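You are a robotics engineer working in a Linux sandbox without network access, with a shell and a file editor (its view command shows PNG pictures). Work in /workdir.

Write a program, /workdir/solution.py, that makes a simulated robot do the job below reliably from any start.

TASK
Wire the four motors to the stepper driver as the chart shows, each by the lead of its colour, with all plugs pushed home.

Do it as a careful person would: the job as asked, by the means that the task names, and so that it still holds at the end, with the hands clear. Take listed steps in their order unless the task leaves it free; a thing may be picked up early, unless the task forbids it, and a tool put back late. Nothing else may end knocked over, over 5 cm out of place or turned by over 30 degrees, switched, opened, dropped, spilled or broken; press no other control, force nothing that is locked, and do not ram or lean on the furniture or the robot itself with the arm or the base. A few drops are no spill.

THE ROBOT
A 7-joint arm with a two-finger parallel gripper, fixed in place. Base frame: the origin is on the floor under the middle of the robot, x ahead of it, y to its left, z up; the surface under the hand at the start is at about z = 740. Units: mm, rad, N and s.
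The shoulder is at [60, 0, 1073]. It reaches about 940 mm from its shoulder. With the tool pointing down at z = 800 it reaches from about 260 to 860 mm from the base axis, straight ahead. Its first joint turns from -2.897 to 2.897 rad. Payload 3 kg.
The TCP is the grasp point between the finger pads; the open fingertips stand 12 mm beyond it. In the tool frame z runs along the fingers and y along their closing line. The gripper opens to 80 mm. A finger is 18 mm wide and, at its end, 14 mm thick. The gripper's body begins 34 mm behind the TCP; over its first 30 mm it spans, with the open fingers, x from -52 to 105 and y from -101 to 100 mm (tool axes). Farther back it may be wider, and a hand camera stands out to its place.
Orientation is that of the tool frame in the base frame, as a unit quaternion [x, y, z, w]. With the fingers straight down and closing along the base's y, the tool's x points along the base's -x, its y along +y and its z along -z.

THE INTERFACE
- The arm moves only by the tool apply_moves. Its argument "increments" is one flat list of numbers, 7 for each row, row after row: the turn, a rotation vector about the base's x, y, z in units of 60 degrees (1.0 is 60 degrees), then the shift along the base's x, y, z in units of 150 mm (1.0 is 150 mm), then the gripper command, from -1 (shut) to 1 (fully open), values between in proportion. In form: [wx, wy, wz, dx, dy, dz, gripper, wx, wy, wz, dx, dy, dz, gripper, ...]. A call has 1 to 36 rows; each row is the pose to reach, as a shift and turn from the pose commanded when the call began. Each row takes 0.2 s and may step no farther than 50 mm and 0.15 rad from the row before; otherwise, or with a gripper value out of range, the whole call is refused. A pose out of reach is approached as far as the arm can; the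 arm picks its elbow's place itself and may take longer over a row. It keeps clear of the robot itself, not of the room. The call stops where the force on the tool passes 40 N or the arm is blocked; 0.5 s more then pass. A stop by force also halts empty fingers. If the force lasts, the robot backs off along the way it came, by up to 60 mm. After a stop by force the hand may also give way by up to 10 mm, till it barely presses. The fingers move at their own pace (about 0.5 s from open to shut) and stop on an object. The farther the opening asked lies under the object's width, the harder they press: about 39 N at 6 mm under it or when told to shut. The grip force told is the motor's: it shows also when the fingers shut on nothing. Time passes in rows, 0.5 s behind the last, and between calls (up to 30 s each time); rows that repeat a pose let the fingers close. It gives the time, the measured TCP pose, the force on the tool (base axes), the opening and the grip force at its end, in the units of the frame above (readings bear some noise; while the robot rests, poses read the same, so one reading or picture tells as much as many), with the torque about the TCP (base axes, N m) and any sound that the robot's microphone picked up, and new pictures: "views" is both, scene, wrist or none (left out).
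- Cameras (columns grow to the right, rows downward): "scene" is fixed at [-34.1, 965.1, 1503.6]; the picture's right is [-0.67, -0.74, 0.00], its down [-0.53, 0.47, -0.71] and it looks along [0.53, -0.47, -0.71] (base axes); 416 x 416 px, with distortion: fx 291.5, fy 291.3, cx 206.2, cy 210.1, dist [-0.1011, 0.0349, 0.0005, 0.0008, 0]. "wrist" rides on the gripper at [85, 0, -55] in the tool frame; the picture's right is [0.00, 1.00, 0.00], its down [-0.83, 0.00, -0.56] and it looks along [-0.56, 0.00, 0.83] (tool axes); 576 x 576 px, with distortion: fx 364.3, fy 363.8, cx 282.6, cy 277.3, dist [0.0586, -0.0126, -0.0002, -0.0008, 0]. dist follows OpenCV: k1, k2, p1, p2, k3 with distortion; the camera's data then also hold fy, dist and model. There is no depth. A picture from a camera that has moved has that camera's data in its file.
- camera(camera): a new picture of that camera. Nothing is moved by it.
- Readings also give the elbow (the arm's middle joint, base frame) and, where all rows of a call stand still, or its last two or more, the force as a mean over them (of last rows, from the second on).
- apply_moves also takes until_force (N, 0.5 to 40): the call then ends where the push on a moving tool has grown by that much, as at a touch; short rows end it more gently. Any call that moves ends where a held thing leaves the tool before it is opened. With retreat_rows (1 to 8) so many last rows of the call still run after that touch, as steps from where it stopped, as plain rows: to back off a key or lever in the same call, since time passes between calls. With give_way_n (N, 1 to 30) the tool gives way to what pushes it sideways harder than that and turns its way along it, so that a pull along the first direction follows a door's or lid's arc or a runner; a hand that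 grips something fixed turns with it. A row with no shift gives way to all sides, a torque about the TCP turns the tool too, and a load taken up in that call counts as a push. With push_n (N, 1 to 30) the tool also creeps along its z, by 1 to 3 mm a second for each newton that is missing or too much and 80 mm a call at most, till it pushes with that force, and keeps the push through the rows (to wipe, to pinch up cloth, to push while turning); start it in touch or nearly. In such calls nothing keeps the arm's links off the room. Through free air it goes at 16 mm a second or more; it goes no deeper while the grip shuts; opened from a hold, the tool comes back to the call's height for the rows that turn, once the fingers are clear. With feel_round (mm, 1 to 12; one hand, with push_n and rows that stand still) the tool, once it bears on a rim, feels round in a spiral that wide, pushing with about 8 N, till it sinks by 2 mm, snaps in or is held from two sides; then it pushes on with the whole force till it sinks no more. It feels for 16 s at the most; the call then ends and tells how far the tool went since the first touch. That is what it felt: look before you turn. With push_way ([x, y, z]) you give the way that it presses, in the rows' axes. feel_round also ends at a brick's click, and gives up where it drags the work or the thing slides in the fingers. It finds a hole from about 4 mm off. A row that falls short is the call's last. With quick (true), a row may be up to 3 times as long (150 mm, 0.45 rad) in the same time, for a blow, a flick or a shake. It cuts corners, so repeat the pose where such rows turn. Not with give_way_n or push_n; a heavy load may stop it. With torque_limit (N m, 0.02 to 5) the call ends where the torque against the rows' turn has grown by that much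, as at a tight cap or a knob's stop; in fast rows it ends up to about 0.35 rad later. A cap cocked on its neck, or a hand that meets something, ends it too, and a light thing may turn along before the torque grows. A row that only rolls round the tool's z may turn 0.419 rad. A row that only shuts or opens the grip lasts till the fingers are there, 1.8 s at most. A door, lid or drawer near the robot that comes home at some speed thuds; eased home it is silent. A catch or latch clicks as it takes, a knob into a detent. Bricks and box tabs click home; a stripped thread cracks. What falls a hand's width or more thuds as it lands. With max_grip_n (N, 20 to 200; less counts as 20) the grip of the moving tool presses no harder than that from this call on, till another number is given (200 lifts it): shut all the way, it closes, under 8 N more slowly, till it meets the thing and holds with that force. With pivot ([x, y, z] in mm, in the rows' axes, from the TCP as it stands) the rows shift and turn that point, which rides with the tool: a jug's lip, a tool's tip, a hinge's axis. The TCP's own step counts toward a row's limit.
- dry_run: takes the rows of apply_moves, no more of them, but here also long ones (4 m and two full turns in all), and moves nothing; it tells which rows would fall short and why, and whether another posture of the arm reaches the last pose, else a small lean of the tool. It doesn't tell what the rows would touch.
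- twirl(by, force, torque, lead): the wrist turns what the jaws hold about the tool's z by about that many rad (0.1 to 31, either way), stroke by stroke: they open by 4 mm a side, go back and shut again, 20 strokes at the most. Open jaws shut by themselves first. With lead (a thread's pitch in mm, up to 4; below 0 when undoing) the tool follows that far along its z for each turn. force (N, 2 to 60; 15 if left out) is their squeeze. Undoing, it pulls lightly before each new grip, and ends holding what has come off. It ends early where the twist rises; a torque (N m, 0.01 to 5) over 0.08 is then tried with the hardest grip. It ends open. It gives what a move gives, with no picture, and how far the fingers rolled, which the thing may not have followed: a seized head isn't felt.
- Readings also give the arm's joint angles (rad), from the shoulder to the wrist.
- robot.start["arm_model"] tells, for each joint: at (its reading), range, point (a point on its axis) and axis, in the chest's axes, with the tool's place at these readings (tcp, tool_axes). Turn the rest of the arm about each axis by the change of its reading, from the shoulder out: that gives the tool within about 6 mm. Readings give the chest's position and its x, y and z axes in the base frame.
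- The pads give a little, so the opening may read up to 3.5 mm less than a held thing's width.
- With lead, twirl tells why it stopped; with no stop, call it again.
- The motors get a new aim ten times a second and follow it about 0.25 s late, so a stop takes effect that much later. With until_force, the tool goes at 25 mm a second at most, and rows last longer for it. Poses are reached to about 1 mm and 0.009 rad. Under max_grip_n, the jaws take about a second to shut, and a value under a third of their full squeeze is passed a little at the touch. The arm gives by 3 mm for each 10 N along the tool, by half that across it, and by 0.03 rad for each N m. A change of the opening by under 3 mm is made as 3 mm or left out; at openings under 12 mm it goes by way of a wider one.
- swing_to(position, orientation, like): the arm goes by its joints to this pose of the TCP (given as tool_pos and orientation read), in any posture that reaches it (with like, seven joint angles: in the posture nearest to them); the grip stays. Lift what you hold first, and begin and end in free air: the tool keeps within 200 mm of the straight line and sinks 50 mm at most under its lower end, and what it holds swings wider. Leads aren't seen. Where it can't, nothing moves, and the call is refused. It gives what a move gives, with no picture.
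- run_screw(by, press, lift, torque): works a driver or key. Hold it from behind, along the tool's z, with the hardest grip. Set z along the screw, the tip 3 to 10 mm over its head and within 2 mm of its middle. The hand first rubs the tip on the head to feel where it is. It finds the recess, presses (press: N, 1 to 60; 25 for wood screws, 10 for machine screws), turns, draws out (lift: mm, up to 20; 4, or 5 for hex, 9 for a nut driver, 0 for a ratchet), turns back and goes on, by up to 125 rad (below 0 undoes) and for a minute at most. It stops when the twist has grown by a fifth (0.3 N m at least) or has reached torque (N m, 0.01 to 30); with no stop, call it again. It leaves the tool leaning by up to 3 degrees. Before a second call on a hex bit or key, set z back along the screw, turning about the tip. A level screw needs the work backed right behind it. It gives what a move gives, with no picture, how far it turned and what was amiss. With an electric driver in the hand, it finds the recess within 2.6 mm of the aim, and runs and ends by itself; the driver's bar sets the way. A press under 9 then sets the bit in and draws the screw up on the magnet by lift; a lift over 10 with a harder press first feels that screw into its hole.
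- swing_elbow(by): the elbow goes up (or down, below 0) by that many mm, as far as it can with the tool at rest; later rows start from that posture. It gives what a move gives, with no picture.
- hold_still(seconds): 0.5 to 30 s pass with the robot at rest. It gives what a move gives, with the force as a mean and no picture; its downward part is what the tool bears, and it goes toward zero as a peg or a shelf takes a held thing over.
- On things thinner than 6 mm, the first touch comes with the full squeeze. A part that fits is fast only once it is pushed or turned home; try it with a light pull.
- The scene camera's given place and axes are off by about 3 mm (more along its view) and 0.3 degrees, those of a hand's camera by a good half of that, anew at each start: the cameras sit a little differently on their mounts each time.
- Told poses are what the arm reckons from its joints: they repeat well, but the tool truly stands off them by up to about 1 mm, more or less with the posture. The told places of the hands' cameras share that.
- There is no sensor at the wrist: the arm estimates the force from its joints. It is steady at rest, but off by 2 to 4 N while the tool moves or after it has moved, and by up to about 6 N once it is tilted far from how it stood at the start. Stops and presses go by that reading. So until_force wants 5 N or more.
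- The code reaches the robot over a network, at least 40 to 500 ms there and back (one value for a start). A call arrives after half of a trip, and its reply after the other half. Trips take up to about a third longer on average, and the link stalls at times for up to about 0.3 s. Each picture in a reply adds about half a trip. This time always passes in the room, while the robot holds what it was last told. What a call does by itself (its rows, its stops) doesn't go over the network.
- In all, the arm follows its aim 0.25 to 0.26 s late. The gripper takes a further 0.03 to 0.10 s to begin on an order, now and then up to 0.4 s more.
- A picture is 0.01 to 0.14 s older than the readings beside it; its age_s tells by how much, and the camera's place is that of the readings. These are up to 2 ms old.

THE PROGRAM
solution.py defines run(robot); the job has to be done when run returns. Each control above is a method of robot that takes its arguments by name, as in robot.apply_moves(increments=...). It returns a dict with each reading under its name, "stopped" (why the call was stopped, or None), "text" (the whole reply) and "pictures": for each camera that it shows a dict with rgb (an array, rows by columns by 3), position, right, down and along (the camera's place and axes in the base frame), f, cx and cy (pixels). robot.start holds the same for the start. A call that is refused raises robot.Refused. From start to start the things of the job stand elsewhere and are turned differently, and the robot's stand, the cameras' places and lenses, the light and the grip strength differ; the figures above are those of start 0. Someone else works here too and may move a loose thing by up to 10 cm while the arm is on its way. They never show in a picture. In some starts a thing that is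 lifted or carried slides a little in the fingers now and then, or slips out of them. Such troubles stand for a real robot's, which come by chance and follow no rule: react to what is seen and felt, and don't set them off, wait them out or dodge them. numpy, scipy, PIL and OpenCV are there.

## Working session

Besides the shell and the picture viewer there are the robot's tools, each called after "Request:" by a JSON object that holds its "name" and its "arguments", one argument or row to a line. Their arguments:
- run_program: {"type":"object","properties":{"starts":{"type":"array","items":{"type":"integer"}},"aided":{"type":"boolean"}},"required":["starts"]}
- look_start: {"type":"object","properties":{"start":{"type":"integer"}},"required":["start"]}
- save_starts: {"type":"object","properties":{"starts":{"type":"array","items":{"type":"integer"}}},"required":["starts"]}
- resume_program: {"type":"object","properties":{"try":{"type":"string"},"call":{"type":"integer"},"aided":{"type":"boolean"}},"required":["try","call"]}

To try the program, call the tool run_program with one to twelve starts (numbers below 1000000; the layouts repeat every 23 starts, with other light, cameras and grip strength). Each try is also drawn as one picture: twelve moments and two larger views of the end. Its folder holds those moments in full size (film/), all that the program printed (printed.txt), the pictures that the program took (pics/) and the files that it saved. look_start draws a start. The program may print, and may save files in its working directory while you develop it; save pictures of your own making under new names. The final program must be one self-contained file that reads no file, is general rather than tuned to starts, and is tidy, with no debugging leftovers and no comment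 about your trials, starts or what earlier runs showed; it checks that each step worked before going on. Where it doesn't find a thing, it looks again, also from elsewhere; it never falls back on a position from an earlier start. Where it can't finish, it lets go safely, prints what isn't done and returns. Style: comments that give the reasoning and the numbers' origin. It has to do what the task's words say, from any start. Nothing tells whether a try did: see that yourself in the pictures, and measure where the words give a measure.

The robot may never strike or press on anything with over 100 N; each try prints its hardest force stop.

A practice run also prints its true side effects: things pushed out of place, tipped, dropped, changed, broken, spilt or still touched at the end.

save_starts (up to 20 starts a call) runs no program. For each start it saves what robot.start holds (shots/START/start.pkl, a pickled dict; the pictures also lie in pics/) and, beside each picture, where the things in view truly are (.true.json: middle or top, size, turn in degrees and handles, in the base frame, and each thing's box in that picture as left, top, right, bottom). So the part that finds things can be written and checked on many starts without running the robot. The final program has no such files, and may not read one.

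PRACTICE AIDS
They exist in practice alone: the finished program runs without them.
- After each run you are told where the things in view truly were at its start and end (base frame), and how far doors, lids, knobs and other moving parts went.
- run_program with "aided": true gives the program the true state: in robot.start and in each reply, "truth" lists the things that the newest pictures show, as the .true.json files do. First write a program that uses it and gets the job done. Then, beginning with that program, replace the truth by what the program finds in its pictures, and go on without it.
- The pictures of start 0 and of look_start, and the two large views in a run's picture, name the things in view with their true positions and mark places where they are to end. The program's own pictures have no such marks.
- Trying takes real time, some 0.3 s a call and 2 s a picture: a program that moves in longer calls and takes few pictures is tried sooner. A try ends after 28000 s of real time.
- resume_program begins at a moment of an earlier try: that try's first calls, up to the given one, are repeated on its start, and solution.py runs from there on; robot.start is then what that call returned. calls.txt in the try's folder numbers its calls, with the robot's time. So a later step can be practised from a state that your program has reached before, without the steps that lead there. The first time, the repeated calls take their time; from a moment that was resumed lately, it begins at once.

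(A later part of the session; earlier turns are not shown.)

```bash
cd /workdir && cat src/d_rig.py src/e_sock.py
```

```text
def search_rig(views, centre, half, step, yaws):
    """Best place and heading of the rig on a grid, by its look from afar; returns (score, rig).

    The driver (220 x 68 x 62) is dark and cold, the motors are grey, and bright warm wood lies on all four
    sides. The worst of the four sides counts, so that a dark stripe or a box at an edge doesn't pass.
    """
    offsets = np.arange(-half - 450, half + 450, step)
    count = len(offsets)
    floor = grid(centre[0] + offsets, centre[1] + offsets, [BENCH_Z])
    warmth, light = {}, {}
    for h in (0, 8, 32, 54):
        total, seen = np.zeros((len(floor), 2), np.float32), np.zeros(len(floor), np.float32)
        for view in views:
            log = np.log(cv2.GaussianBlur(view.rgb, (0, 0), 1.0) + 12)
            cues = np.stack([3 * np.clip(log[..., 0] - log[..., 2], -0.1, 0.5), log[..., 1]], -1)
            pixels = view.project(floor + h * UP)
            visible = view.inside(pixels)
            total += sample(cues, pixels) * visible[:, None]
            seen += visible
        warmth[h], light[h] = np.where(seen > 0, total.T / np.maximum(seen, 1), np.nan)
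    driver = grid(np.linspace(-102, 102, 13), [8, 60])
    motors = grid(np.r_[MOTOR_U - 12, MOTOR_U + 12], [14, 55])
    sides = [grid(np.arange(-300, 301, 40), [-45]), grid(np.arange(-300, 301, 40), [150]),
             grid([-345], [-20, 0, 20]), grid([345], [-20, 0, 20])]
    reach = np.linalg.norm(floor[:, :2], axis=1)
    allowed = (np.abs(floor[:, :2] - centre[:2]).max(1) <= half) & (reach > 400) & (reach < 1000)
    best = -np.inf, None
    for yaw in yaws:
        frame = Rig([0, 0, 0], yaw)
        cells = np.flatnonzero(allowed & (floor @ frame.v > 0.75 * reach))     # the sockets face the robot
        if not len(cells):
            continue

        def mean(layer, points):
            shifts = np.round(points @ frame.axes[:2, :2].T / step).astype(int) @ [count, 1]
            values = layer[cells[:, None] + shifts]
            known = np.isfinite(values).sum(1)
            return np.where(known > 0.6 * len(points), np.nansum(values, 1) / np.maximum(known, 1), np.nan)

        wood = np.array([mean(warmth[0], side) + mean(light[0], side) for side in sides])
        dark = np.mean([mean(warmth[h], driver) + mean(light[h], driver) for h in (8, 32, 54)], 0)
        grey = np.mean([mean(warmth[h], motors) for h in (8, 32)], 0) - mean(warmth[0], sides[0])
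        score = np.nan_to_num(0.5 * (wood.min(0) + wood.mean(0)) - dark - 0.5 * grey, nan=-np.inf)
        k = np.argmax(score)
        if score[k] > best[0]:
            best = score[k], Rig(floor[cells[k]], yaw)
    return best


def find_rig(views, near=None):
    """Search all that is within reach (or the surroundings of an earlier find), then refine."""
    if near is None:
        score, near = search_rig(views, np.zeros(2), 1000, 10, np.radians(np.arange(-180, 180, 4)))
        if near is None:
            return score, None
    score, near = search_rig(views, near.origin, 80, 5, near.yaw + np.radians(np.arange(-8, 9, 1.0)))
    return score, near


# Stroke ends (u, h) of the printed letters, from the letter's middle. They are 10 mm high and stand
# 20 mm above the driver's sockets and 20 mm below the motors'.
LETTERS = {"X": [(-3.6, -5, 3.6, 5), (-3.6, 5, 3.6, -5)],
           "Y": [(-3.6, 5, 0, -0.6), (3.6, 5, 0, -0.6), (0, -0.6, 0, -5)],
           "Z": [(-3.3, 4.2, 3.0, 4.2), (2.7, 3.8, -2.8, -3.8), (-3.2, -4.2, 3.3, -4.2)],
           "E": [(-3.05, -4.2, -3.05, 4.2), (-3, 4.2, 3.1, 4.2), (-3, 0, 2.8, 0), (-3, -4.2, 3.4, -4.2)]}
FACE_STEP = 0.4                      # mm per pixel of the straightened front


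def socket_template(index, letter=True):
    """How a socket looks on the straightened front: (us, hs, grey), with us, hs counted from its middle."""
    kind, name = SOCKET_NAMES[index].split()
    side = 1 if kind == "driver" else -1
    us = np.arange(-25, 26) * FACE_STEP
    hs = side * np.arange(-18, 68 if letter else 19) * FACE_STEP
    u, h = np.meshgrid(us, hs)

    def inked(distance):
        return np.clip(0.5 - distance / FACE_STEP, 0, 1)

    hole = inked(np.maximum(np.abs(u) - 6.45, np.abs(h) - 4.45))
    rim = inked(np.maximum(np.abs(u) - 7.2, np.abs(h) - 5.2)) - hole
    point = np.stack([u, h - 20 * side], -1)
    distance = np.full(u.shape, np.inf)
    for stroke in LETTERS[name]:
        a, b = np.array(stroke[:2], float), np.array(stroke[2:], float)
        along = np.clip((point - a) @ (b - a) / ((b - a) @ (b - a)), 0, 1)
        distance = np.minimum(distance, np.linalg.norm(point - a - along[..., None] * (b - a), axis=-1))
    text = inked(np.maximum(distance - 0.9, np.abs(point[..., 1]) - 5))
    grey = 0.15 * hole + 0.7 * rim + text if kind == "driver" else -0.8 * hole - 0.1 * rim - text
    return us, hs, cv2.GaussianBlur(grey.astype(np.float32), (0, 0), 1.0)


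def socket_map(view, rig, index, reach, letter=True):
    """Match of one socket at each shift (du, dh) up to reach mm on the front plane: (dus, dhs, scores)."""
    us, hs, template = socket_template(index, letter)
    pad = int(reach / FACE_STEP)
    du, dh = us[1] - us[0], hs[1] - hs[0]
    u, h = np.meshgrid(us[0] + du * np.arange(-pad, len(us) + pad), hs[0] + dh * np.arange(-pad, len(hs) + pad))
    pixels = view.project(rig.world(np.stack([SOCKET_U[index] + u, 0 * u, SOCKET_H + h], -1)))
    patch = cv2.GaussianBlur(sample(view.rgb, pixels).mean(-1), (0, 0), 0.8)
    scores = cv2.matchTemplate(patch, template, cv2.TM_CCOEFF_NORMED)
    outside = cv2.matchTemplate((~view.inside(pixels)).astype(np.float32), np.ones_like(template), cv2.TM_CCORR)
    shifts = np.arange(-pad, pad + 1)
    return du * shifts, dh * shifts, np.where(outside < 0.5, scores, 0).astype(np.float32)


def sight_socket(view, rig, index, reach, letter=True):
    """The point of the front plane at which a socket's middle is seen, or None."""
    dus, dhs, scores = socket_map(view, rig, index, reach, letter)
    row, column = np.unravel_index(np.argmax(scores), scores.shape)
    if scores[row, column] < 0.68 or min(row, column) == 0 or max(row, column) == len(dus) - 1:
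        return None

    def peak(values, k, line):
        a, b, c = line[k - 1:k + 2]
        return values[k] + (values[1] - values[0]) * 0.5 * (a - c) / min(a - 2 * b + c, -1e-6)

    return rig.world([SOCKET_U[index] + peak(dus, column, scores[row]), 0,
                      SOCKET_H + peak(dhs, row, scores[:, column])])


def vote_rig(views, rig):
    """Shift and turn the coarse rig till most sockets are seen where it puts them."""
    trials = grid(np.arange(-45, 46, 1.5), np.arange(-36, 37, 2.0), np.radians(np.arange(-5, 5.1, 0.4)))
    votes = np.zeros(len(trials))
    for view in views:
        eye = rig.local(view.position)
        for index, u in enumerate(SOCKET_U):
            if not view.inside(view.project(rig.world([u, 0, SOCKET_H])), -30):
                continue
            dus, dhs, scores = socket_map(view, rig, index, 70)
            true = np.c_[trials[:, 0] + u * np.cos(trials[:, 2]), trials[:, 1] + u * np.sin(trials[:, 2]),
                         np.full(len(trials), SOCKET_H)]
            seen = eye + (true - eye) * (eye[1] / (eye[1] - true[:, 1]))[:, None]
            cells = np.c_[(seen[:, 0] - u - dus[0]) / (dus[1] - dus[0]),
                          (seen[:, 2] - SOCKET_H - dhs[0]) / (dhs[1] - dhs[0])]
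            votes += sample(cv2.dilate(np.maximum(scores, 0) ** 3, np.ones((7, 7))), cells)
    du, dv, dyaw = trials[np.argmax(votes)]
    return Rig(rig.world([du, dv, 0]), rig.yaw + dyaw)


def calibrate(views, rig):
    """Fit the rig's pose and the hand camera's mounting error to the sockets seen from several sides.

    Returns (rig, mount), or None where too few sockets agree.
    """
    rig, mount = vote_rig(views, rig), np.zeros(6)
    for reach in (7, 4):
        sights = []
        for view in views:
            for index in range(8):
                point = sight_socket(view, rig, index, reach)
                if point is not None:
                    sights.append((view, index, view.project(point)))
        if len(sights) < 8 or len({index for _, index, _ in sights}) < 6:
            return None

        def misses(x):
            trial = Rig(x[:3], x[3])
            for view in views:
                view.remount(x[4:])
            seen = [view.project(trial.world([SOCKET_U[index], 0, SOCKET_H])) - pixel for view, index, pixel in sights]
            # Spreads: 0.7 px for a sight; the mount is told to be off by about 2 mm and 0.2 degrees.
            return np.r_[np.ravel(seen) / 0.7, (x[2] - BENCH_Z) / 0.6, x[4:7] / 1.5, x[7:] / 0.003]

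        fit = least_squares(misses, np.r_[rig.origin, rig.yaw, mount], loss="soft_l1",
                            x_scale=np.r_[1, 1, 1, 0.003, 1, 1, 1, 0.003, 0.003, 0.003])
        errors = 0.7 * np.abs(misses(fit.x)[:2 * len(sights)])
        rig, mount = Rig(fit.x[:3], fit.x[3]), fit.x[4:]
    LOG("cal", len(sights), sorted({i for _, i, _ in sights}), np.median(errors), mount[:3], np.degrees(mount[3:]), rig.origin, np.degrees(rig.yaw))  #D
    return (rig, mount) if np.median(errors) < 1.5 else None
```

```bash
cd /workdir && cat src/f_plug.py src/g_grasp.py
```

```text
# Each lead's colour against the wood, as a direction (degrees) in the plane of log(R/G), log(B/G), with the
# distances at which it begins to count and counts fully. Ratios to the wood cancel exposure and colour cast.
HUES = [(2, 0.25, 0.6), (209, 0.22, 0.55), (130, 0.42, 0.75), (275, 0.32, 0.68)]


def wood_tint(view, rig):
    pixels = view.project(rig.world(grid(np.arange(-300, 300, 10), np.arange(-260, -40, 10), [0])))
    return np.median(np.log(sample(view.rgb, pixels[view.inside(pixels)]) + 8), 0)


def chroma(rgb, wood):
    log = np.log(cv2.GaussianBlur(rgb, (0, 0), 0.6) + 8) - wood
    return (log[..., 0] - log[..., 1]) + 1j * (log[..., 2] - log[..., 1])


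def colour_shares(tint, gain=1.0):
    """For each pixel, how surely (0 to 1) it has each of the four colours."""
    shares = []
    for angle, low, high in HUES:
        off = np.abs(np.angle(tint * np.exp(-1j * np.radians(angle)), deg=True))
        shares.append(np.clip((gain * np.abs(tint) - low) / (high - low), 0, 1) * np.clip((40 - off) / 14, 0, 1))
    return np.stack(shares, -1).astype(np.float32)


class HandView(View):
    """A picture of the hand camera, with the leads' colours marked and the fingers left out."""

    def __init__(self, picture, mount, wood, opening):
        super().__init__(picture, mount)
        self.shares = colour_shares(chroma(self.rgb, wood))
        self.gap = opening / 2 / 103             # the pads' ends are about 103 mm deep in the view

    def sees(self, pixels):
        slope = (pixels - self.centre) / self.focal
        return self.inside(pixels) & ((slope[..., 1] < 0.26) | (np.abs(slope[..., 0]) < self.gap - 0.015))


def read_chart(view, rig, wood):
    """The colour of the wire at each of the eight sockets, from left to right, or None.

    The chart draws motors and driver in their true order, with a U-shaped wire below each pair of sockets.
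    So a picture row through the wires' upper ends crosses eight thin strokes, two of each colour.
    """
    tint = chroma(view.rgb, wood)
    paper = [np.roll(tint, shift, 1) for shift in (-7, 7)]
    plain = (np.abs(paper[0] - paper[1]) < 0.2) & (np.abs(paper[0] - (-0.08 + 0.15j)) < 0.3)
    strokes = colour_shares(tint - 0.5 * (paper[0] + paper[1]) + (-0.08 + 0.15j), 1.3) * plain[..., None]
    votes = {}
    for row in range(view.size[1]):
        middle = view.on_plane([[view.centre[0], row]], rig.world([0, 200, 0]), rig.v)
        if not 80 < rig.local(middle)[0, 2] < 450:       # it stands about 200 mm behind the sockets
            continue
        found = []
        for colour in range(4):
            edges = np.flatnonzero(np.diff(np.r_[0, strokes[row, :, colour] > 0.5, 0]))
            found += [((a + b) / 2, colour) for a, b in edges.reshape(-1, 2)]
        order = tuple(colour for _, colour in sorted(found, reverse=True))    # the camera is upside down
        if sorted(order) == [0, 0, 1, 1, 2, 2, 3, 3]:
            votes[order] = votes.get(order, 0) + 1
    for order in sorted(votes, key=votes.get, reverse=True):
        pairs = [[SOCKET_NAMES[k].split()[0] for k in range(8) if order[k] == colour] for colour in range(4)]
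        if votes[order] >= 4 and all(sorted(pair) == ["driver", "motor"] for pair in pairs):
            return order
    return None


def ring(x, radius):
    angles = np.linspace(0, 2 * np.pi, 16, endpoint=False)
    return np.c_[np.full(16, x), radius * np.cos(angles), radius * np.sin(angles)]


# A plug in its own frame (x toward the nose, y across its wide side): a bevelled body of 24 x 15 x 14 mm,
# a metal nose of 13 x 12 x 8 mm before it, a cone of 10 mm behind it, and then the cable, 4.4 mm thick.
SIGNS = grid([-1, 1], [-1, 1], [-1, 1])
BODY = np.concatenate([SIGNS * ([12, 7.5, 7] - 1.4 * (1 - np.eye(3)[k])) for k in range(3)])
NOSE = SIGNS * [6.5, 6, 4] + [18.5, 0, 0]
CONE = np.concatenate([ring(-12, 5.6), ring(-22, 3.5)])
CABLE = np.concatenate([ring(-21, 3), ring(-34, 4)])
BODY_FRONT, NOSE_TIP = 12.0, 25.0


class Plug:
    """A plug's colour and pose: the middle of its body, and its axes as columns."""

    def __init__(self, colour, position, axes, score=0.0):
        self.colour, self.position, self.axes, self.score = colour, np.array(position, float), axes, score

    @property
    def yaw(self):
        return np.arctan2(self.axes[1, 0], self.axes[0, 0])

    @property
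    def rise(self):
        return np.degrees(np.arcsin(self.axes[2, 0]))

    @property
    def roll(self):
        return np.degrees(np.arctan2(self.axes[2, 1], self.axes[2, 2]))

    def world(self, points):
        return self.position + np.asarray(points, float) @ self.axes.T

    def moved(self, change):
        """Shifted and turned by six numbers in its own axes."""
        return Plug(self.colour, self.world(change[:3]), self.axes @ turn(change[3:]), self.score)


def spot_plugs(view, rig, colour, height=7.0):
    """Rough poses of all that looks like a plug of this colour lying in front of the rig, best first.

    A plug is a blob much wider than a cable, with the cone at one end and nothing coloured beside it.
    """
    us, vs = np.arange(-480, 640, 1.0), np.arange(-380, 50, 1.0)
    pixels = view.project(rig.world(grid(us, vs, [height]))).reshape(len(us), len(vs), 2)
    shares = sample(view.shares, pixels) * view.sees(pixels)[..., None]
    own = shares[..., colour].copy()
    covered = np.maximum(own, 0.6 * shares.max(-1))          # another lead may lie across it
    blob = cv2.blur(covered, (11, 11)) * (cv2.blur(own, (15, 15)) > 0.4)
    blob[:, vs > 25] = 0
    body = grid(np.arange(-10, 11, 2.5), np.arange(-6, 7, 2))
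    tail = np.concatenate([grid(np.arange(-20, -13, 2), [-2, 0, 2]), grid(np.arange(-32, -22, 2), [0])])
    flanks = np.concatenate([grid(np.arange(-10, 11, 4), [-13, 13]), grid(np.arange(-32, -21, 3), [-8, 8])])
    nose = grid([17, 20, 23], [-4, -2, 0, 2, 4])
    yaws = np.radians(np.arange(0, 360, 6))
    spins = np.stack([np.c_[np.cos(yaws), np.sin(yaws)], np.c_[-np.sin(yaws), np.cos(yaws)]], 1)
    found = []
    for _ in range(10):
        cell = np.array(np.unravel_index(np.argmax(blob), blob.shape))
        if blob[tuple(cell)] < 0.72:
            break
        cells = cell + grid(np.arange(-10, 11, 2), np.arange(-10, 11, 2))

        def mean(layer, points):
            return sample(layer, (cells[:, None, None] + points @ spins)[..., ::-1]).mean(-1)

        score = 0.6 * mean(covered, body) + 0.4 * mean(covered, tail) - 0.5 * mean(own, flanks) - 0.4 * mean(own, nose)
        k, j = np.unravel_index(np.argmax(score), score.shape)
        for centre in (cell, cells[k]):
            cv2.circle(blob, (int(centre[1]), int(centre[0])), 11, 0, -1)
        position = rig.world([us[0] + cells[k, 0], vs[0] + cells[k, 1], height])
        found.append(Plug(colour, position, turn(UP * (rig.yaw - np.pi / 2 + yaws[j])), score[k, j]))
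    return distinct([plug for plug in found if plug.score > 0.55], 15)


def distinct(plugs, apart):
    """The best plugs, without the doubles that lie nearer than apart."""
    kept = []
    for plug in sorted(plugs, key=lambda plug: -plug.score):
        if all(np.linalg.norm(plug.position - other.position) > apart for other in kept):
            kept.append(plug)
    return kept


def outline(view, plug):
    """Points (in the plug's frame) on the outline of its coloured parts, with their outward picture normals."""
    parts = [BODY, CONE, CABLE]
    if (view.position - plug.position) @ plug.axes[:, 0] > BODY_FRONT:
        parts.append(NOSE)                                   # seen from the front, it hides some of the body
    flat = [view.project(plug.world(part)).astype(np.float32) for part in parts]
    hulls = [cv2.convexHull(pixels, returnPoints=False).ravel() for pixels in flat]
    points, normals = [], []
    for k in (0, 1):
        for a, b in zip(hulls[k], np.roll(hulls[k], -1)):
            edge = flat[k][b] - flat[k][a]
            length = np.linalg.norm(edge)
            count = int(min(length / 2.5 + 0.5, 40))
            for share in (np.arange(count) + 0.5) / max(count, 1):
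                pixel = tuple(map(float, flat[k][a] + share * edge))
                if all(cv2.pointPolygonTest(flat[j][hulls[j]], pixel, True) < -1.5 for j in range(len(parts)) if j != k):
                    points.append(parts[k][a] + share * (parts[k][b] - parts[k][a]))
                    normals.append([edge[1] / length, -edge[0] / length])
    return np.reshape(points, (-1, 3)), np.reshape(normals, (-1, 2))


def find_edges(view, colour, pixels, normals, reach):
    """How far out along each normal the colour ends (px; nan where it doesn't within reach)."""
    steps = np.arange(-reach - 3, reach + 3.1, 0.5)
    line = pixels[:, None] + steps[:, None] * normals[:, None]
    share, rgb = sample(view.shares, line)[..., colour], sample(view.rgb, line)
    drop = sum(np.roll(share, k, 1) - np.roll(share, -k, 1) for k in (2, 3, 4, 5)) / 4
    k = 6 + np.argmax((drop * (1 - 0.35 * np.abs(steps) / reach))[:, 6:-6], 1)
    rows = np.arange(len(pixels))
    # The colour share is not linear in the blur, so the exact place is taken halfway in the plain values.
    window = rgb[rows[:, None], k[:, None] + np.arange(-5, 6)]
    contrast = window[:, 0] - window[:, -1]
    inner = np.einsum("ijk,ik->ij", window - window[:, -1:], contrast) / ((contrast ** 2).sum(1)[:, None] + 1)
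    place = steps[k] + 0.5 * (np.clip(inner, 0, 1).sum(1) - 5.5)
    return np.where((drop[rows, k] > 0.35) & view.inside(line[rows, k]), place, np.nan)


def fit_plug(views, guess, spreads, reaches=(12, 8, 5, 3, 2)):
    """Fit a plug's outline to the pictures. spreads (3 mm, 3 degrees) tell how far it may be off the guess.

    The result's score is the share of the outline that lies on an edge, in the worst of the views.
    """
    spreads = np.r_[spreads[:3], np.radians(spreads[3:])]
    change = np.zeros(6)
    for reach in reaches:
        plug, edges = guess.moved(change), []
        for view in views:
            points, normals = outline(view, plug)
            if len(points) < 10:
                return Plug(guess.colour, guess.position, guess.axes)
            pixels = view.project(plug.world(points))
            out = find_edges(view, plug.colour, pixels, normals, reach)
            edges.append((view, points, normals, pixels + out[:, None] * normals))

        def misses(x):
            trial = guess.moved(x)
            return [((view.project(trial.world(points)) - target) * normals).sum(1)
                    for view, points, normals, target in edges]

        scale = max(0.5, reach / 5)
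        for _ in range(3):                                   # Gauss-Newton steps that discount stray edges
            miss = np.concatenate(misses(change))
            known = np.isfinite(miss)
            slope = np.stack([np.concatenate(misses(change + 1e-3 * spreads * row)) - miss for row in np.eye(6)], 1)
            slope, miss = slope[known] / 1e-3, miss[known]
            weight = 1 / (1 + (miss / scale) ** 2) / (2 * scale) ** 2
            change -= spreads * np.linalg.solve(slope.T * weight @ slope + np.eye(6),
                                                slope.T * weight @ miss + change / spreads)
    plug = guess.moved(change)
    plug.score = min(np.mean(np.abs(miss) < 1.2) for miss in misses(change))
    return plug


def lies_flat(views, plug):
    """Whether a plug lies on a wide side. The body is nearly square, so the top of the nose (12 x 8) tells."""
    def edges(half_width, top):
        strengths = []
        for view in views:
            for side in (-1, 1):
                best = 0.0
                for slack in (-0.4, 0, 0.4):
                    across = [side * half_width + slack - 0.6, side * half_width + slack + 0.6]
                    points = grid(np.arange(16, 22.1, 0.5), across, [top]).reshape(-1, 2, 3)
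                    log = np.log(sample(view.rgb, view.project(plug.world(points))) + 8).mean(0)
                    best = max(best, np.linalg.norm(log[0] - log[1]))
                strengths.append(best)
        LOG("   nose", half_width, strengths)  #D
        return np.log(np.array(strengths) + 0.03).mean()

    return edges(6, 4) - edges(4, 6)


def occupied(views, points):
    """For each point and colour: does every picture that sees the point show that colour there?"""
    least, seen = np.ones(points.shape[:-1] + (4,), np.float32), 0
    for view in views:
        pixels = view.project(points)
        visible = view.sees(pixels)
        least = np.where(visible[..., None], np.minimum(least, sample(view.shares, pixels)), least)
        seen = seen + visible
    return (least > 0.4) & (seen > 0)[..., None]


def trace_cable(views, plug, length):
    """Follow the cable from the plug's cone in steps of 5 mm: (point, heading toward the plug) for each."""
    point, yaw, trail = plug.world([-22, 0, 0]), plug.yaw, []
    bends = np.radians(np.arange(-24, 25, 3))
    for _ in range(int(length / 5)):
        point = point - UP * min(0.6, max(point[2] - BENCH_Z - 2.2, 0))       # it sinks to the bench
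        ways = np.array([-heading(yaw + bend) for bend in bends])
        probes = point + ways[:, None] * np.array([4, 7, 10, 13, 16])[:, None]
        support, seen = np.zeros(len(bends)), 0
        for view in views:
            pixels = view.project(probes)
            if view.sees(pixels).all():
                shares = sample(view.shares, pixels)
                support += np.maximum(shares[..., plug.colour], 0.4 * shares.max(-1)).mean(1)
                seen += 1
        if not seen or support.max() < 0.3 * seen:
            break
        yaw += np.average(bends, weights=np.maximum(support - 0.8 * support.max(), 0))
        point = point - 5 * heading(yaw)
        trail.append((point, yaw))
    return trail


# The rig as boxes (middle u, half width, front v, top h): driver, its fins, and each motor's socket block,
# body and shaft. All reach back to v = 70.
RIG_BOXES = np.array([(0, 110, 0, 62), (0, 110, 13, 70)]
                     + [(u,) + box for u in MOTOR_U for box in ((22, 0, 46), (24, 22, 67), (10, 35, 86))])


def hits_rig(rig, position, axes, opening):
    """Whether the hand comes within 2.5 mm of the rig: fingers, their slanting links and the palm."""
    half = opening / 2
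    side = np.concatenate([grid([-9, 9], [half, half + 7, half + 14], [12, 0, -10]),
                           grid([-11, 11], [half + 14, half + 28], [-22]),
                           grid([-18, 18], np.arange(0, 101, 10), [-36]), grid([-36], [0, 20, 40], [-44])])
    u, v, h = rig.local(position + np.concatenate([side, side * [1, -1, 1]]) @ axes.T).T[..., None]
    middle, width, front, top = RIG_BOXES.T
    return np.any((np.abs(u - middle) < width + 2.5) & (v > front - 2.5) & (v < 72) & (h < top + 2.5))


def wrist_turn(position, yaw):
    """The hand's heading from the arm's plane, in degrees; the last joint allows -115 to 210."""
    return np.degrees(wrap(yaw - np.arctan2(position[1], position[0]) - 0.83) + 0.83)


def tip_depth(pitch):
    """How far below the TCP the fingertips' lowest edge stands (12 mm long, 18 mm wide)."""
    return 12 * np.cos(np.radians(pitch)) + 9 * abs(np.sin(np.radians(pitch)))


class Grasp:
    """A way to take a lead. Only a grasp of the body from behind can be carried on into a socket."""

    def __init__(self, part, point, yaw, pitch, tip_h, opening, cost):
        self.part, self.yaw, self.opening, self.cost, self.tip_h = part, yaw, opening, cost, tip_h
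        self.axes = tool_axes(yaw, pitch)
        self.position = np.r_[point[:2], BENCH_Z + tip_h + tip_depth(pitch)]


def list_grasps(views, plug, rig):
    """All grasps of a plug that keep clear of the rig, cheapest first; leads in the fingers' way cost most."""
    grasps = []
    under = max(rig.local(plug.position)[2] - 7, 0)
    pitch = np.clip(GRIP_PITCH + plug.rise, 0, 28) if abs(plug.rise) > 5 else GRIP_PITCH
    for tip_h, depth_cost in ((under + 2, 0), (max(under + 2, 6), 1)):       # 6 mm clears a lying cable
        for twist, opening, twist_cost in ((0, 30, 0), (0, 22, 0.5), (0.2, 27, 2), (-0.2, 27, 2), (0.4, 30, 4), (-0.4, 30, 4)):
            for back, back_cost in ((GRIP_BACK, 0), (GRIP_BACK + 4, 1.5)):
                grasps.append(Grasp("body", plug.world([-back, 0, 0]), plug.yaw + twist, pitch, tip_h, opening,
                                    depth_cost + twist_cost + back_cost))
        grasps.append(Grasp("front", plug.world([3, 0, 0]), plug.yaw, 0, tip_h, 24, 7 + depth_cost))
        grasps.append(Grasp("front", plug.position, plug.yaw + np.pi, 0, tip_h, 28, 8 + depth_cost))
    for k, (point, yaw) in enumerate(trace_cable(views, plug, 160)):
        for twist in (0, 0.4, -0.4, np.pi):
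            grasps.append(Grasp("cable", point, yaw + twist, 0, 0.8, 22, 10 + 0.2 * k + min(abs(twist), 0.5) * 3))
    grasps = [grasp for grasp in grasps if -105 < wrist_turn(grasp.position, grasp.yaw) < 195
              and not hits_rig(rig, grasp.position, grasp.axes, grasp.opening)]
    for grasp in grasps:
        ahead, left = heading(grasp.yaw), grasp.axes[:, 1]
        reach = grasp.opening / 2 + 15
        cells = grid(np.arange(-10, 11, 2.5), np.linspace(-reach, reach, 25), [2.5, 13, 18, 24, 30, 36])
        points = grasp.position * [1, 1, 0] + cells @ [ahead, left, UP] + BENCH_Z * UP
        taken = occupied(views, points)
        # The plug and the cable that is to be taken are no obstacles themselves.
        own = np.abs((points - plug.position) @ plug.axes[:, 1]) < 12
        taken[own if grasp.part != "cable" else np.abs(cells[:, 1]) < 9, plug.colour] = False
        low = cells[:, 2] < 5
        grasp.cost += 1.5 * taken[~low & (cells[:, 2] > grasp.tip_h)].sum() + (grasp.tip_h < 5) * 1.5 * taken[low].sum()
    return sorted(grasps, key=lambda grasp: grasp.cost)


def under_loop(sockets, places):
    """Whether places (u, v) lie in or within a finger's reach (35 mm) of the loop that a wired lead will form."""
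    left, right = SOCKET_U[sockets]
    half = (right - left) / 2
    depth = 22 + np.sqrt((CABLE_LENGTH / 2) ** 2 - half ** 2)
    return (np.abs(places[..., 0] - left - half) / (half + 35)) ** 2.5 + (np.abs(places[..., 1]) / (depth + 30)) ** 2.5 < 1
```

```bash
cd /workdir && cat src/h_job.py; cat dev/r_park.py dev/z_debug.py dev/build.sh
```

```text
class Hold:
    """A plug in the fingers: its pose in the tool frame."""

    def __init__(self, plug, arm):
        self.colour, self.score = plug.colour, plug.score
        self.offset, self.axes = (plug.position - arm.position) @ arm.axes, arm.axes.T @ plug.axes

    def plug(self, arm):
        return Plug(self.colour, arm.position + arm.axes @ self.offset, arm.axes @ self.axes)

    def slid_since(self, earlier):
        along, _, up = (self.offset - earlier.offset) @ earlier.axes
        return abs(along) > 2.5 or abs(up) > 1.5 or self.score < earlier.score - 0.18

    def tool_for(self, plug):
        """The tool pose that brings the held plug to this pose."""
        axes = plug.axes @ self.axes.T
        return plug.position - axes @ self.offset, axes


class Job:
    def __init__(self, robot):
        self.robot, self.arm = robot, Arm(robot)
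        self.camera = (robot.start["pictures"]["wrist"]["position"] - self.arm.position) @ self.arm.axes
        self.rig = self.mount = self.wood = self.chart = None
        self.home = set()                    # sockets whose plugs have been seen to sit
        self.last_seen = {}                  # colour: u at which its loose plugs lay
        self.survey = []

    # Moving and looking

    def height(self):
        return self.arm.position[2] - BENCH_Z

    def rise(self, height=TRAVEL_H, **options):
        if self.height() < height - 6:
            self.arm.move(self.arm.position + UP * (height - self.height()), rest=0, **options)

    def travel(self, position, axes, **options):
        """A straight move, but a large turn of the hand goes the way that the last joint allows."""
        arm = self.arm
        turns = [wrist_turn(p, np.arctan2(-a[0, 1], a[1, 1])) for p, a in ((arm.aim, arm.aim_axes), (position, axes))]
        if abs(turns[1] - turns[0]) > 130:
            middle = (arm.aim + position) / 2
            arm.move(middle, tool_axes(np.arctan2(middle[1], middle[0]) + np.radians(np.mean(turns))), rest=0)
        return arm.move(position, axes, **options)

    def picture(self):
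        return self.arm.reply["pictures"]["wrist"]

    def view(self):
        return HandView(self.picture(), self.mount, self.wood, self.arm.width)

    def aim_camera(self, place, yaw, pitch):
        """Take a picture with the hand camera at this place. Wide open, the fingers hide least."""
        axes = tool_axes(yaw, pitch)
        self.rise()
        self.travel(place - axes @ self.camera, axes, opening=80, rest=2, views="wrist")
        if "wrist" not in self.arm.reply.get("pictures", {}):
            self.arm.move(rest=1, views="wrist")
        return self.picture()

    def look(self, place, yaw, pitch):
        self.aim_camera(place, yaw, pitch)
        return self.view()

    # Getting to know the bench

    def locate_rig(self):
        scene = View(self.robot.start["pictures"]["scene"])
        _, rig = find_rig([scene])
        over = View(self.aim_camera(rig.world([0, -190, 450]), rig.yaw, -20))
        _, rig = find_rig([over], rig)
        self.wood = wood_tint(over, rig)
        KEEP("over", self.picture())  #D
        chart = View(self.aim_camera(rig.world([0, -150, 380]), rig.yaw, 25))
        self.chart = read_chart(chart, rig, self.wood)
        LOG("chart", self.chart, self.arm.reply["joint angles"])  #D
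        stations = [(280, -150, 0.6, 14), (150, -190, 0, 20), (0, -200, 0, 24), (-150, -190, 0, 20), (-280, -150, -0.6, 14)]
        views = [View(self.aim_camera(rig.world([u, v, 140]), rig.yaw + yaw, pitch)) for u, v, yaw, pitch in stations]
        self.rig, self.mount = calibrate(views, rig)
        return True

    def seat(self, index, gap=0.0, mouth=None):
        """The pose of a plug that lacks gap mm from being home in this socket."""
        mouth = self.rig.world([SOCKET_U[index], 0, SOCKET_H]) if mouth is None else mouth
        return Plug(self.chart[index], mouth - self.rig.v * (BODY_FRONT + gap), turn(UP * self.rig.yaw))

    def open_sockets(self, colour):
        return [k for k in range(8) if self.chart[k] == colour and k not in self.home]

    def find_loose(self, colour):
        """The loose plugs of a colour, from left to right, looking from more places till all are found."""
        rig, wanted, found = self.rig, len(self.open_sockets(colour)), []
        near = self.last_seen.get(colour, 0.0)
        stations = [(np.clip(near, -250, 400), -170)] + sorted([(-200, -170), (200, -170)], key=lambda s: abs(s[0] - near))
        self.survey = []
        for u, v in stations + [(400, -220), (0, -260)]:
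            view = self.look(rig.world([u, v, 330]), rig.yaw, -22)
            self.survey.append(view)
            # A seated plug is seen too, at the place where its sight line meets the bench.
            ghosts = [view.on_plane(view.project(self.seat(k).position), rig.world([0, 0, 7]), UP)[0]
                      for k in self.home if self.chart[k] == colour]
            found = distinct(found + [plug for plug in spot_plugs(view, rig, colour)
                                      if all(np.linalg.norm(plug.position - ghost) > 14 for ghost in ghosts)], 18)
            if sum(plug.score > 0.8 for plug in found) >= wanted:
                break
        found = found[:wanted]
        if found:
            self.last_seen[colour] = np.mean([rig.local(plug.position)[0] for plug in found])
        LOG("loose", COLOURS[colour], len(self.survey), [(rig.local(p.position)[:2], np.degrees(wrap(p.yaw - rig.yaw)), p.score) for p in found])  #D
        return sorted(found, key=lambda plug: plug.position @ rig.u)

    def inspect(self, plug):
        """Measure a loose plug from two sides; returns it (None if it isn't there) and the pictures."""
        yaw = plug.yaw + np.radians(np.clip(wrist_turn(plug.position, plug.yaw), -95, 95) - wrist_turn(plug.position, plug.yaw))
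        ahead, left = heading(yaw), heading(yaw + np.pi / 2)
        views = [self.look(plug.position * [1, 1, 0] + (BENCH_Z + 180) * UP - 65 * ahead + side * left, yaw, -8)
                 for side in (-45, 45)]
        fits = [fit_plug(views, plug, [8, 8, 6, 12, 8, 15])]
        if fits[0].score < 0.7:
            again = [other for view in views for other in spot_plugs(view, self.rig, plug.colour)
                     if np.linalg.norm(other.position - plug.position) < 30]
            fits += [fit_plug(views, guess.moved([0, 0, up, roll, 0, 0]), [8, 8, 6, 12, 12, 15])
                     for guess in [plug] + again[:1] for up, roll in ((0, 0), (4, 0.5), (4, -0.5), (10, 0))]
        best = max(fits, key=lambda fit: fit.score)
        LOG("  inspect", self.rig.local(best.position), np.degrees(wrap(best.yaw - self.rig.yaw)), "rise", best.rise, "roll", best.roll, "score", best.score, len(fits))  #D
        SHOW("inspect", views, best)  #D
        return (best if best.score > 0.45 else None), views

    # Taking, carrying and putting down

    def close_on(self, grasp, plug):
        """Go down to a grasp and shut the fingers. False, with the hand up again, if it came out wrong."""
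        arm = self.arm
        above = grasp.position + UP * (62 + BENCH_Z - grasp.position[2])
        self.travel(above * [1, 1, 0] + (BENCH_Z + TRAVEL_H - 10) * UP, grasp.axes, opening=grasp.opening, rest=0)
        if not arm.move(above, rest=2, views="wrist"):
            return False
        check = fit_plug([self.view()], plug, [3, 3, 0.3, 1, 1, 3], (8, 5, 3, 2))
        LOG("  hover", (check.position - plug.position) @ plug.axes, check.score)  #D
        if grasp.part != "cable" and (check.score < 0.6 * plug.score or np.linalg.norm(check.position - plug.position) > 4):
            return False                     # it has been moved since it was measured
        arm.move(grasp.position, step=10, until_force=9)
        if arm.position[2] > grasp.position[2] + 3:
            LOG("  descent stopped", arm.position - grasp.position, arm.stopped)  #D
            return False
        arm.move(opening=0, rest=3, views="wrist")
        LOG("  shut", grasp.part, "width", arm.width, arm.reply["grip_force"], arm.position - grasp.position)  #D
        if (1.0 < arm.width < 9 if grasp.part == "cable" else 10.5 < arm.width < 16):
            return True
        arm.move(opening=grasp.opening, rest=2)
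        return False

    def measure_hold(self, hold):
        """Measure the held plug in the newest picture. The jaws fix its sides, but it may slide and tip."""
        view, guess = self.view(), hold.plug(self.arm)
        fit = fit_plug([view], guess, [3, 1.5, 1.2, 0.7, 2.5, 0.7], (10, 6, 4, 3, 2))
        LOG("  hold", (fit.position - guess.position) @ guess.axes, fit.rise - guess.rise, fit.score)  #D
        SHOW("hold", [view], fit)  #D
        return Hold(fit, self.arm)

    def first_hold(self, plug):
        """The jaws have centred and squared the plug; along and up it is where it was measured."""
        arm = self.arm
        left = arm.axes[:, 1]
        ahead = unit(plug.axes[:, 0] - left * (plug.axes[:, 0] @ left))
        if abs(plug.rise) < 5:
            ahead = unit(np.cross(left, UP)) * np.sign(np.cross(left, UP) @ ahead)
        left = left * np.sign(np.cross(ahead, left)[2])
        position = plug.position - left * ((plug.position - arm.position) @ left)
        return Hold(Plug(plug.colour, position, np.stack([ahead, left, np.cross(ahead, left)], 1)), arm)

    def holding(self):
        return self.arm.width > 10

    def carry(self, position, axes):
        """Lift just over the other leads, move across clear of the rig, and stop above the place."""
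        arm, rig = self.arm, self.rig
        u, v, h = rig.local(arm.position)
        if v > -70:
            arm.move(rig.world([u, v - 5, max(h, 22)]), step=20, rest=0)
        arm.move(rig.world([u, min(v, -70), CARRY_H]), step=20, rest=0)
        if self.holding():
            self.travel(np.r_[position[:2], BENCH_Z + CARRY_H], axes, step=25, rest=0)
        LOG("  carried", arm.width, arm.force, arm.stopped)  #D
        return self.holding() and not arm.stopped

    def let_go(self, opening=28):
        self.arm.move(opening=opening, rest=3)
        self.rise()

    def put_down(self, hold, u, v):
        """Lay the held plug on the bench, pointing at the rig."""
        axes = tool_axes(self.rig.yaw, GRIP_PITCH)
        position = self.rig.world([u, v - GRIP_BACK, 1.5 + tip_depth(GRIP_PITCH)])
        if self.carry(position, axes):
            self.arm.move(position + 20 * UP, step=20, rest=0)
            self.arm.move(position, step=10, until_force=7)
        self.let_go()
        self.last_seen[hold.colour] = u

    def roll_over(self, hold, sense):
        """A plug on its narrow side is rolled past its edge and let down onto a wide one."""
        arm = self.arm
        u, v, _ = self.rig.local(arm.position)
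        position = self.rig.world([u, np.clip(v, -170, -110), 64])
        if self.carry(position, tool_axes(self.rig.yaw, GRIP_PITCH)):
            arm.move(position, tool_axes(self.rig.yaw, GRIP_PITCH, 55 * sense))
        self.let_go(40)

    def shift_lead(self, grasp, plug):
        """Draw a plug that is hemmed in back along its cable, and turn it toward the sockets."""
        arm, rig = self.arm, self.rig
        start = arm.position
        back = -heading(plug.yaw) * 45
        u, v, _ = rig.local(start + back)
        target = rig.world([u, np.clip(v, -240, -95), self.height() + 5])
        arm.move(start + 5 * UP, rest=0)
        arm.move(target, step=12, rest=0)
        turned = np.clip(wrap(rig.yaw - plug.yaw), -0.5, 0.5) if grasp.part == "cable" else wrap(rig.yaw - plug.yaw)
        now = wrist_turn(target, grasp.yaw)
        turned = np.radians(np.clip(now + np.degrees(turned), -105, 195) - now)
        self.travel(target - 4 * UP, turn(UP * turned) @ grasp.axes, rest=0)
        self.let_go(grasp.opening)

    # Plugging

    def push_home(self, hold, index, wary):
        """Align the held plug with a socket and push it in. True if it snapped.

        If wary, a plug that has slid in the fingers isn't tried: it is better laid down and taken anew.
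        """
        arm, rig = self.arm, self.rig
        if not self.carry(*hold.tool_for(self.seat(index, 50))):
            return False
        arm.move(*hold.tool_for(self.seat(index, 48)), step=15, rest=2, views="wrist")
        if not self.holding():
            return False
        hold, earlier = self.measure_hold(hold), hold
        if wary and hold.slid_since(earlier):
            LOG("  SLID")  #D
            return False
        mouth = sight_socket(self.view(), rig, index, 4, SOCKET_NAMES[index].startswith("driver"))
        LOG("  mouth", None if mouth is None else rig.local(mouth) - [SOCKET_U[index], 0, SOCKET_H])  #D

        def advance(gap, **options):
            return arm.move(*hold.tool_for(self.seat(index, gap, mouth)), **options)

        def gap():
            return -rig.local(hold.plug(arm).world([BODY_FRONT, 0, 0]))[1]

        advance(17, step=12)
        advance(7.5, step=2.5, until_force=12, pressing=True)
        LOG("  enter", arm.stopped, gap(), arm.force @ rig.axes, rig.local(hold.plug(arm).world([NOSE_TIP, 0, 0])) - [SOCKET_U[index], 0, SOCKET_H])  #D
        if gap() < 10.5:
            for depth in (-5, -9):
                advance(depth, step=2, rest=2, until_force=30, pressing=True)
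                LOG("  push", depth, gap(), arm.force @ rig.axes, arm.heard, arm.stopped)  #D
                if "snap" in arm.heard:
                    arm.move(arm.position, arm.axes)
                    return True
                if arm.stopped:
                    break
        return False

    def gap_at(self, index, views):
        """How far the plug in this socket stands out from home (mm), or None if no plug is seen there."""
        fits = [fit_plug(views, self.seat(index, gap), [4, 1, 0.5, 1, 1.5, 1.5], (8, 5, 3, 2)) for gap in (0, 7)]
        best = max(fits, key=lambda fit: fit.score)
        gap = -self.rig.local(best.world([BODY_FRONT, 0, 0]))[1]
        LOG("  seated?", SOCKET_NAMES[index], gap, best.score)  #D
        SHOW("seat", views, best)  #D
        return gap if best.score > 0.5 else None

    def take(self, plug):
        """Take a loose plug by its body, ready to be plugged. If it only could be shifted, None."""
        plug, views = self.inspect(plug)
        if plug is None:
            return None
        self.flat = lies_flat(views, plug)
        grasps = list_grasps(views + self.survey, plug, self.rig)
        LOG("  grasps flat", self.flat, [(g.part, g.cost, g.tip_h, g.opening, np.degrees(wrap(g.yaw - plug.yaw))) for g in grasps[:2]])  #D
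        if not grasps or grasps[0].cost > 20 or not self.close_on(grasps[0], plug):
            return None
        if grasps[0].part != "body":
            self.shift_lead(grasps[0], plug)
            return None
        return self.measure_hold(self.first_hold(plug))

    def connect(self, plug, index, wary=True):
        hold = self.take(plug)
        if hold is None:
            return False
        if not self.push_home(hold, index, wary):
            if self.holding():
                u, v, h = self.rig.local(self.arm.position)
                self.arm.move(self.rig.world([u, min(v, -65), h]), step=15)
                self.put_down(hold, u, -100)
            return False
        self.arm.move(opening=28, rest=3)
        self.arm.move(self.arm.position + 40 * UP - 15 * self.rig.v, step=20, rest=2, views="wrist")
        gap = self.gap_at(index, [self.view()])
        if gap is not None and gap < 2:
            self.home.add(index)
        return index in self.home

    # The order of the work

    def sockets_of(self, colour):
        return [k for k in range(8) if self.chart[k] == colour]

    def parking_spots(self, plugs, before):
        """The nearest free places (u, v) for these plugs that the leads wired before them won't cover."""
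        rig, colour = self.rig, plugs[0].colour
        middles = grid(np.arange(-320, 381, 10), np.arange(-170, -89, 10), [-25, 0, 25])
        sides = np.array([-1, 1] if len(plugs) == 2 else [0])
        spots = np.stack([middles[:, :1] + 31 * sides, middles[:, 1:2] - middles[:, 2:] * sides], -1)
        now = np.array([rig.local(plug.position)[:2] for plug in plugs])
        cost = np.linalg.norm(spots - now, axis=-1).sum(1)
        bad = (spots[..., 1] < -175) | (spots[..., 1] > -85)
        for other in before:
            bad |= under_loop(self.sockets_of(other), spots)
        cost += 1000 * bad.sum(1)
        cells = spots[:, :, None] + grid(np.arange(-28, 29, 4), np.arange(-24, 25, 6))
        taken = occupied(self.survey, rig.world(np.concatenate([cells, np.full(cells.shape[:-1] + (1,), 3)], -1)))
        cost += 4 * np.delete(taken, colour, -1).sum((1, 2, 3))
        return spots[np.argmin(cost)]

    def make_room(self, colour, order):
        """Move the loose plugs aside on which this lead would come to lie. Drawn out from under it later,
        they would hook it and pull its plugs."""
        sockets = self.sockets_of(colour)
        later = [other for other in order[order.index(colour) + 1:] if self.open_sockets(other)]
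        if not later:
            return
        view = self.look(self.rig.world([SOCKET_U[sockets].mean(), -170, 330]), self.rig.yaw, -22)
        for other in later:
            seen = [self.rig.local(plug.position)[:2] for plug in spot_plugs(view, self.rig, other) if plug.score > 0.7]
            if not seen or not under_loop(sockets, np.array(seen)).any():
                continue
            self.last_seen[other], spots = np.mean(seen, 0)[0], None
            for _ in range(6):
                plugs = self.find_loose(other)
                now = np.array([self.rig.local(plug.position)[:2] for plug in plugs]).reshape(-1, 2)
                covered = under_loop(sockets, now)
                if not covered.any():
                    break
                if spots is None or len(spots) != len(plugs):
                    spots = self.parking_spots(plugs, order[:order.index(other)])
                    LOG("park", COLOURS[other], spots)  #D
                ways = spots - now
                turns = range(len(plugs))[::1 if ways[:, 0].sum() < 0 else -1]       # the leading plug first
                k = next(k for k in turns if covered[k] or abs(ways[k, 0]) > 35)
                hold = self.take(plugs[k])
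                if hold is not None:
                    self.put_down(hold, *spots[k])

    def wire(self, colour):
        """Plug both ends of a lead."""
        for attempt in range(9):
            sockets = self.open_sockets(colour)
            if not sockets:
                return
            plugs = self.find_loose(colour)
            if not plugs:
                continue
            # The plug that leads on the way to the sockets goes first, so that the lead keeps its U. If the far
            # socket is beyond the lead's length from the other plug, the near one is taken.
            if np.mean([self.rig.local(plug.position)[0] for plug in plugs]) < SOCKET_U[sockets].mean():
                plugs, sockets = plugs[::-1], sockets[::-1]
            if len(plugs) == 2 and np.linalg.norm(plugs[1].position - self.seat(sockets[0]).position) > CABLE_LENGTH + 70:
                sockets = sockets[::-1]
            self.connect(plugs[0], sockets[0], attempt < 6)


def experiment(job):
    arm,rig=job.arm,job.rig
    job.last_seen={0:-70,1:120,2:200,3:-230}
    # retention
    job.connect(job.find_loose(0)[1],3)
    p=job.seat(3); axes=tool_axes(rig.yaw,12); g=p.world([-4.5,0,8.5])
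    arm.move(g+UP*40,axes,opening=28); arm.move(g,step=10); arm.move(opening=0,rest=3)
    LOG('ret0',arm.force@rig.axes)
    for k in range(1,13):
        arm.move(g-rig.v*k,step=2,rest=2,pressing=True); LOG('ret',k,(arm.position-g)@rig.v,arm.force@rig.axes,arm.heard)
    arm.move(g-rig.v*50,step=10); job.home.discard(3)
    job.put_down(Hold(p,arm),-25,-100)
    # rolling
    for k in range(4):
        plugs=job.find_loose(1); pl=plugs[0]
        q,views=job.inspect(pl); KEEP('roll%d'%k,(job.picture(),))
        hold=job.take(pl)
        if hold is None: continue
        if k<3: job.roll_over(hold,1)
        else: job.put_down(hold,100,-110)
    TOP(job,'rolled')
def run(robot):
    job=Job(robot); _JOB[0]=job
    job.locate_rig()
    KEEP('cal',(job.rig.origin,job.rig.yaw,job.mount,job.wood))
    if np.linalg.norm(job.rig.origin[:2]-[498,526])<3: return experiment(job)
    TOP(job,'start')
    order=[job.chart[k] for k in (0,1,6,7)]
    job.last_seen={0:-70,1:60,2:200,3:-230}
    for colour in order:
        job.make_room(colour,order)
        if colour==0: TOP(job,'parked')
        job.wire(colour)
        TOP(job,COLOURS[colour])
    print('home',sorted(job.home),job.arm.reply['t'])

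import pickle as _pk, os as _os
_JOB=[None]; _N=[0]; _TILES=[]; _KEEP={}
def _f(x):
    if isinstance(x,(float,np.floating)): return '%.2f'%x if abs(x)<10 else '%.1f'%x if abs(x)<100 else '%.0f'%x
    if isinstance(x,(list,tuple,np.ndarray)): return '['+' '.join(_f(y) for y in x)+']'
    return str(x)
def LOG(*a):
    t=_JOB[0].arm.reply['t'] if _JOB[0] else 0
    if _JOB[0]: open('log.txt','a').write('%6.1f '%t+' '.join(_f(x) for x in a)+'\n')
def KEEP(name,obj):
    if _JOB[0]: _KEEP[name]=obj; _pk.dump(_KEEP,open('keep.pkl','wb'))
def SHOW(name,views,p):
    if not _JOB[0]: return
    for v in views:
        half=70; c=v.project(p.position); x0,y0=np.clip((c-half).astype(int),0,576-2*half)
        im=cv2.resize(np.clip(v.rgb,0,255).astype(np.uint8)[y0:y0+2*half,x0:x0+2*half],None,fx=1.5,fy=1.5,interpolation=cv2.INTER_CUBIC)
        o=outline(v,p)[0]
        for q in (v.project(p.world(o)) if len(o) else []): 
            x,y=((q-[x0,y0]+.5)*1.5).astype(int)
            if 0<=x<210 and 0<=y<210: im[y,x]=255
        cv2.putText(im,'%s %.0f'%(name,_JOB[0].arm.reply['t']),(2,12),0,0.4,(255,0,255),1)
        _TILES.append(im)
    n=len(_TILES); M=np.zeros(((n+7)//8*210,8*210,3),np.uint8)
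    for k,im in enumerate(_TILES): M[k//8*210:k//8*210+210,k%8*210:k%8*210+210]=im
    cv2.imwrite('tiles.jpg',M[:,:,::-1])
def TOP(job,name):
    rig=job.rig; v=View(job.aim_camera(rig.world([30,-190,520]),rig.yaw,-22),job.mount)
    us,vs=np.arange(-400,520,2.0),np.arange(60,-340,-2.0)
    px=v.project(rig.world(grid(us,vs,[5]))).reshape(len(us),len(vs),2)
    im=(sample(v.rgb,px)*v.inside(px)[...,None]).transpose(1,0,2).astype(np.uint8).copy()
    cv2.putText(im,name,(4,190),0,0.5,(255,0,255),1); _N[0]+=1
    cv2.imwrite('top%02d.png'%_N[0],im[:,:,::-1])
#!/bin/sh
# dev build: sh dev/build.sh [extra file] ; final: sh dev/build.sh final
cd /workdir
if [ "$1" = final ]; then cat src/*.py | grep -v '#D$' > solution.py
else cat src/*.py dev/z_debug.py $1 > dev/sol.py; [ -n "$1" ] && cp dev/sol.py solution.py; fi
python -m py_compile dev/sol.py
```

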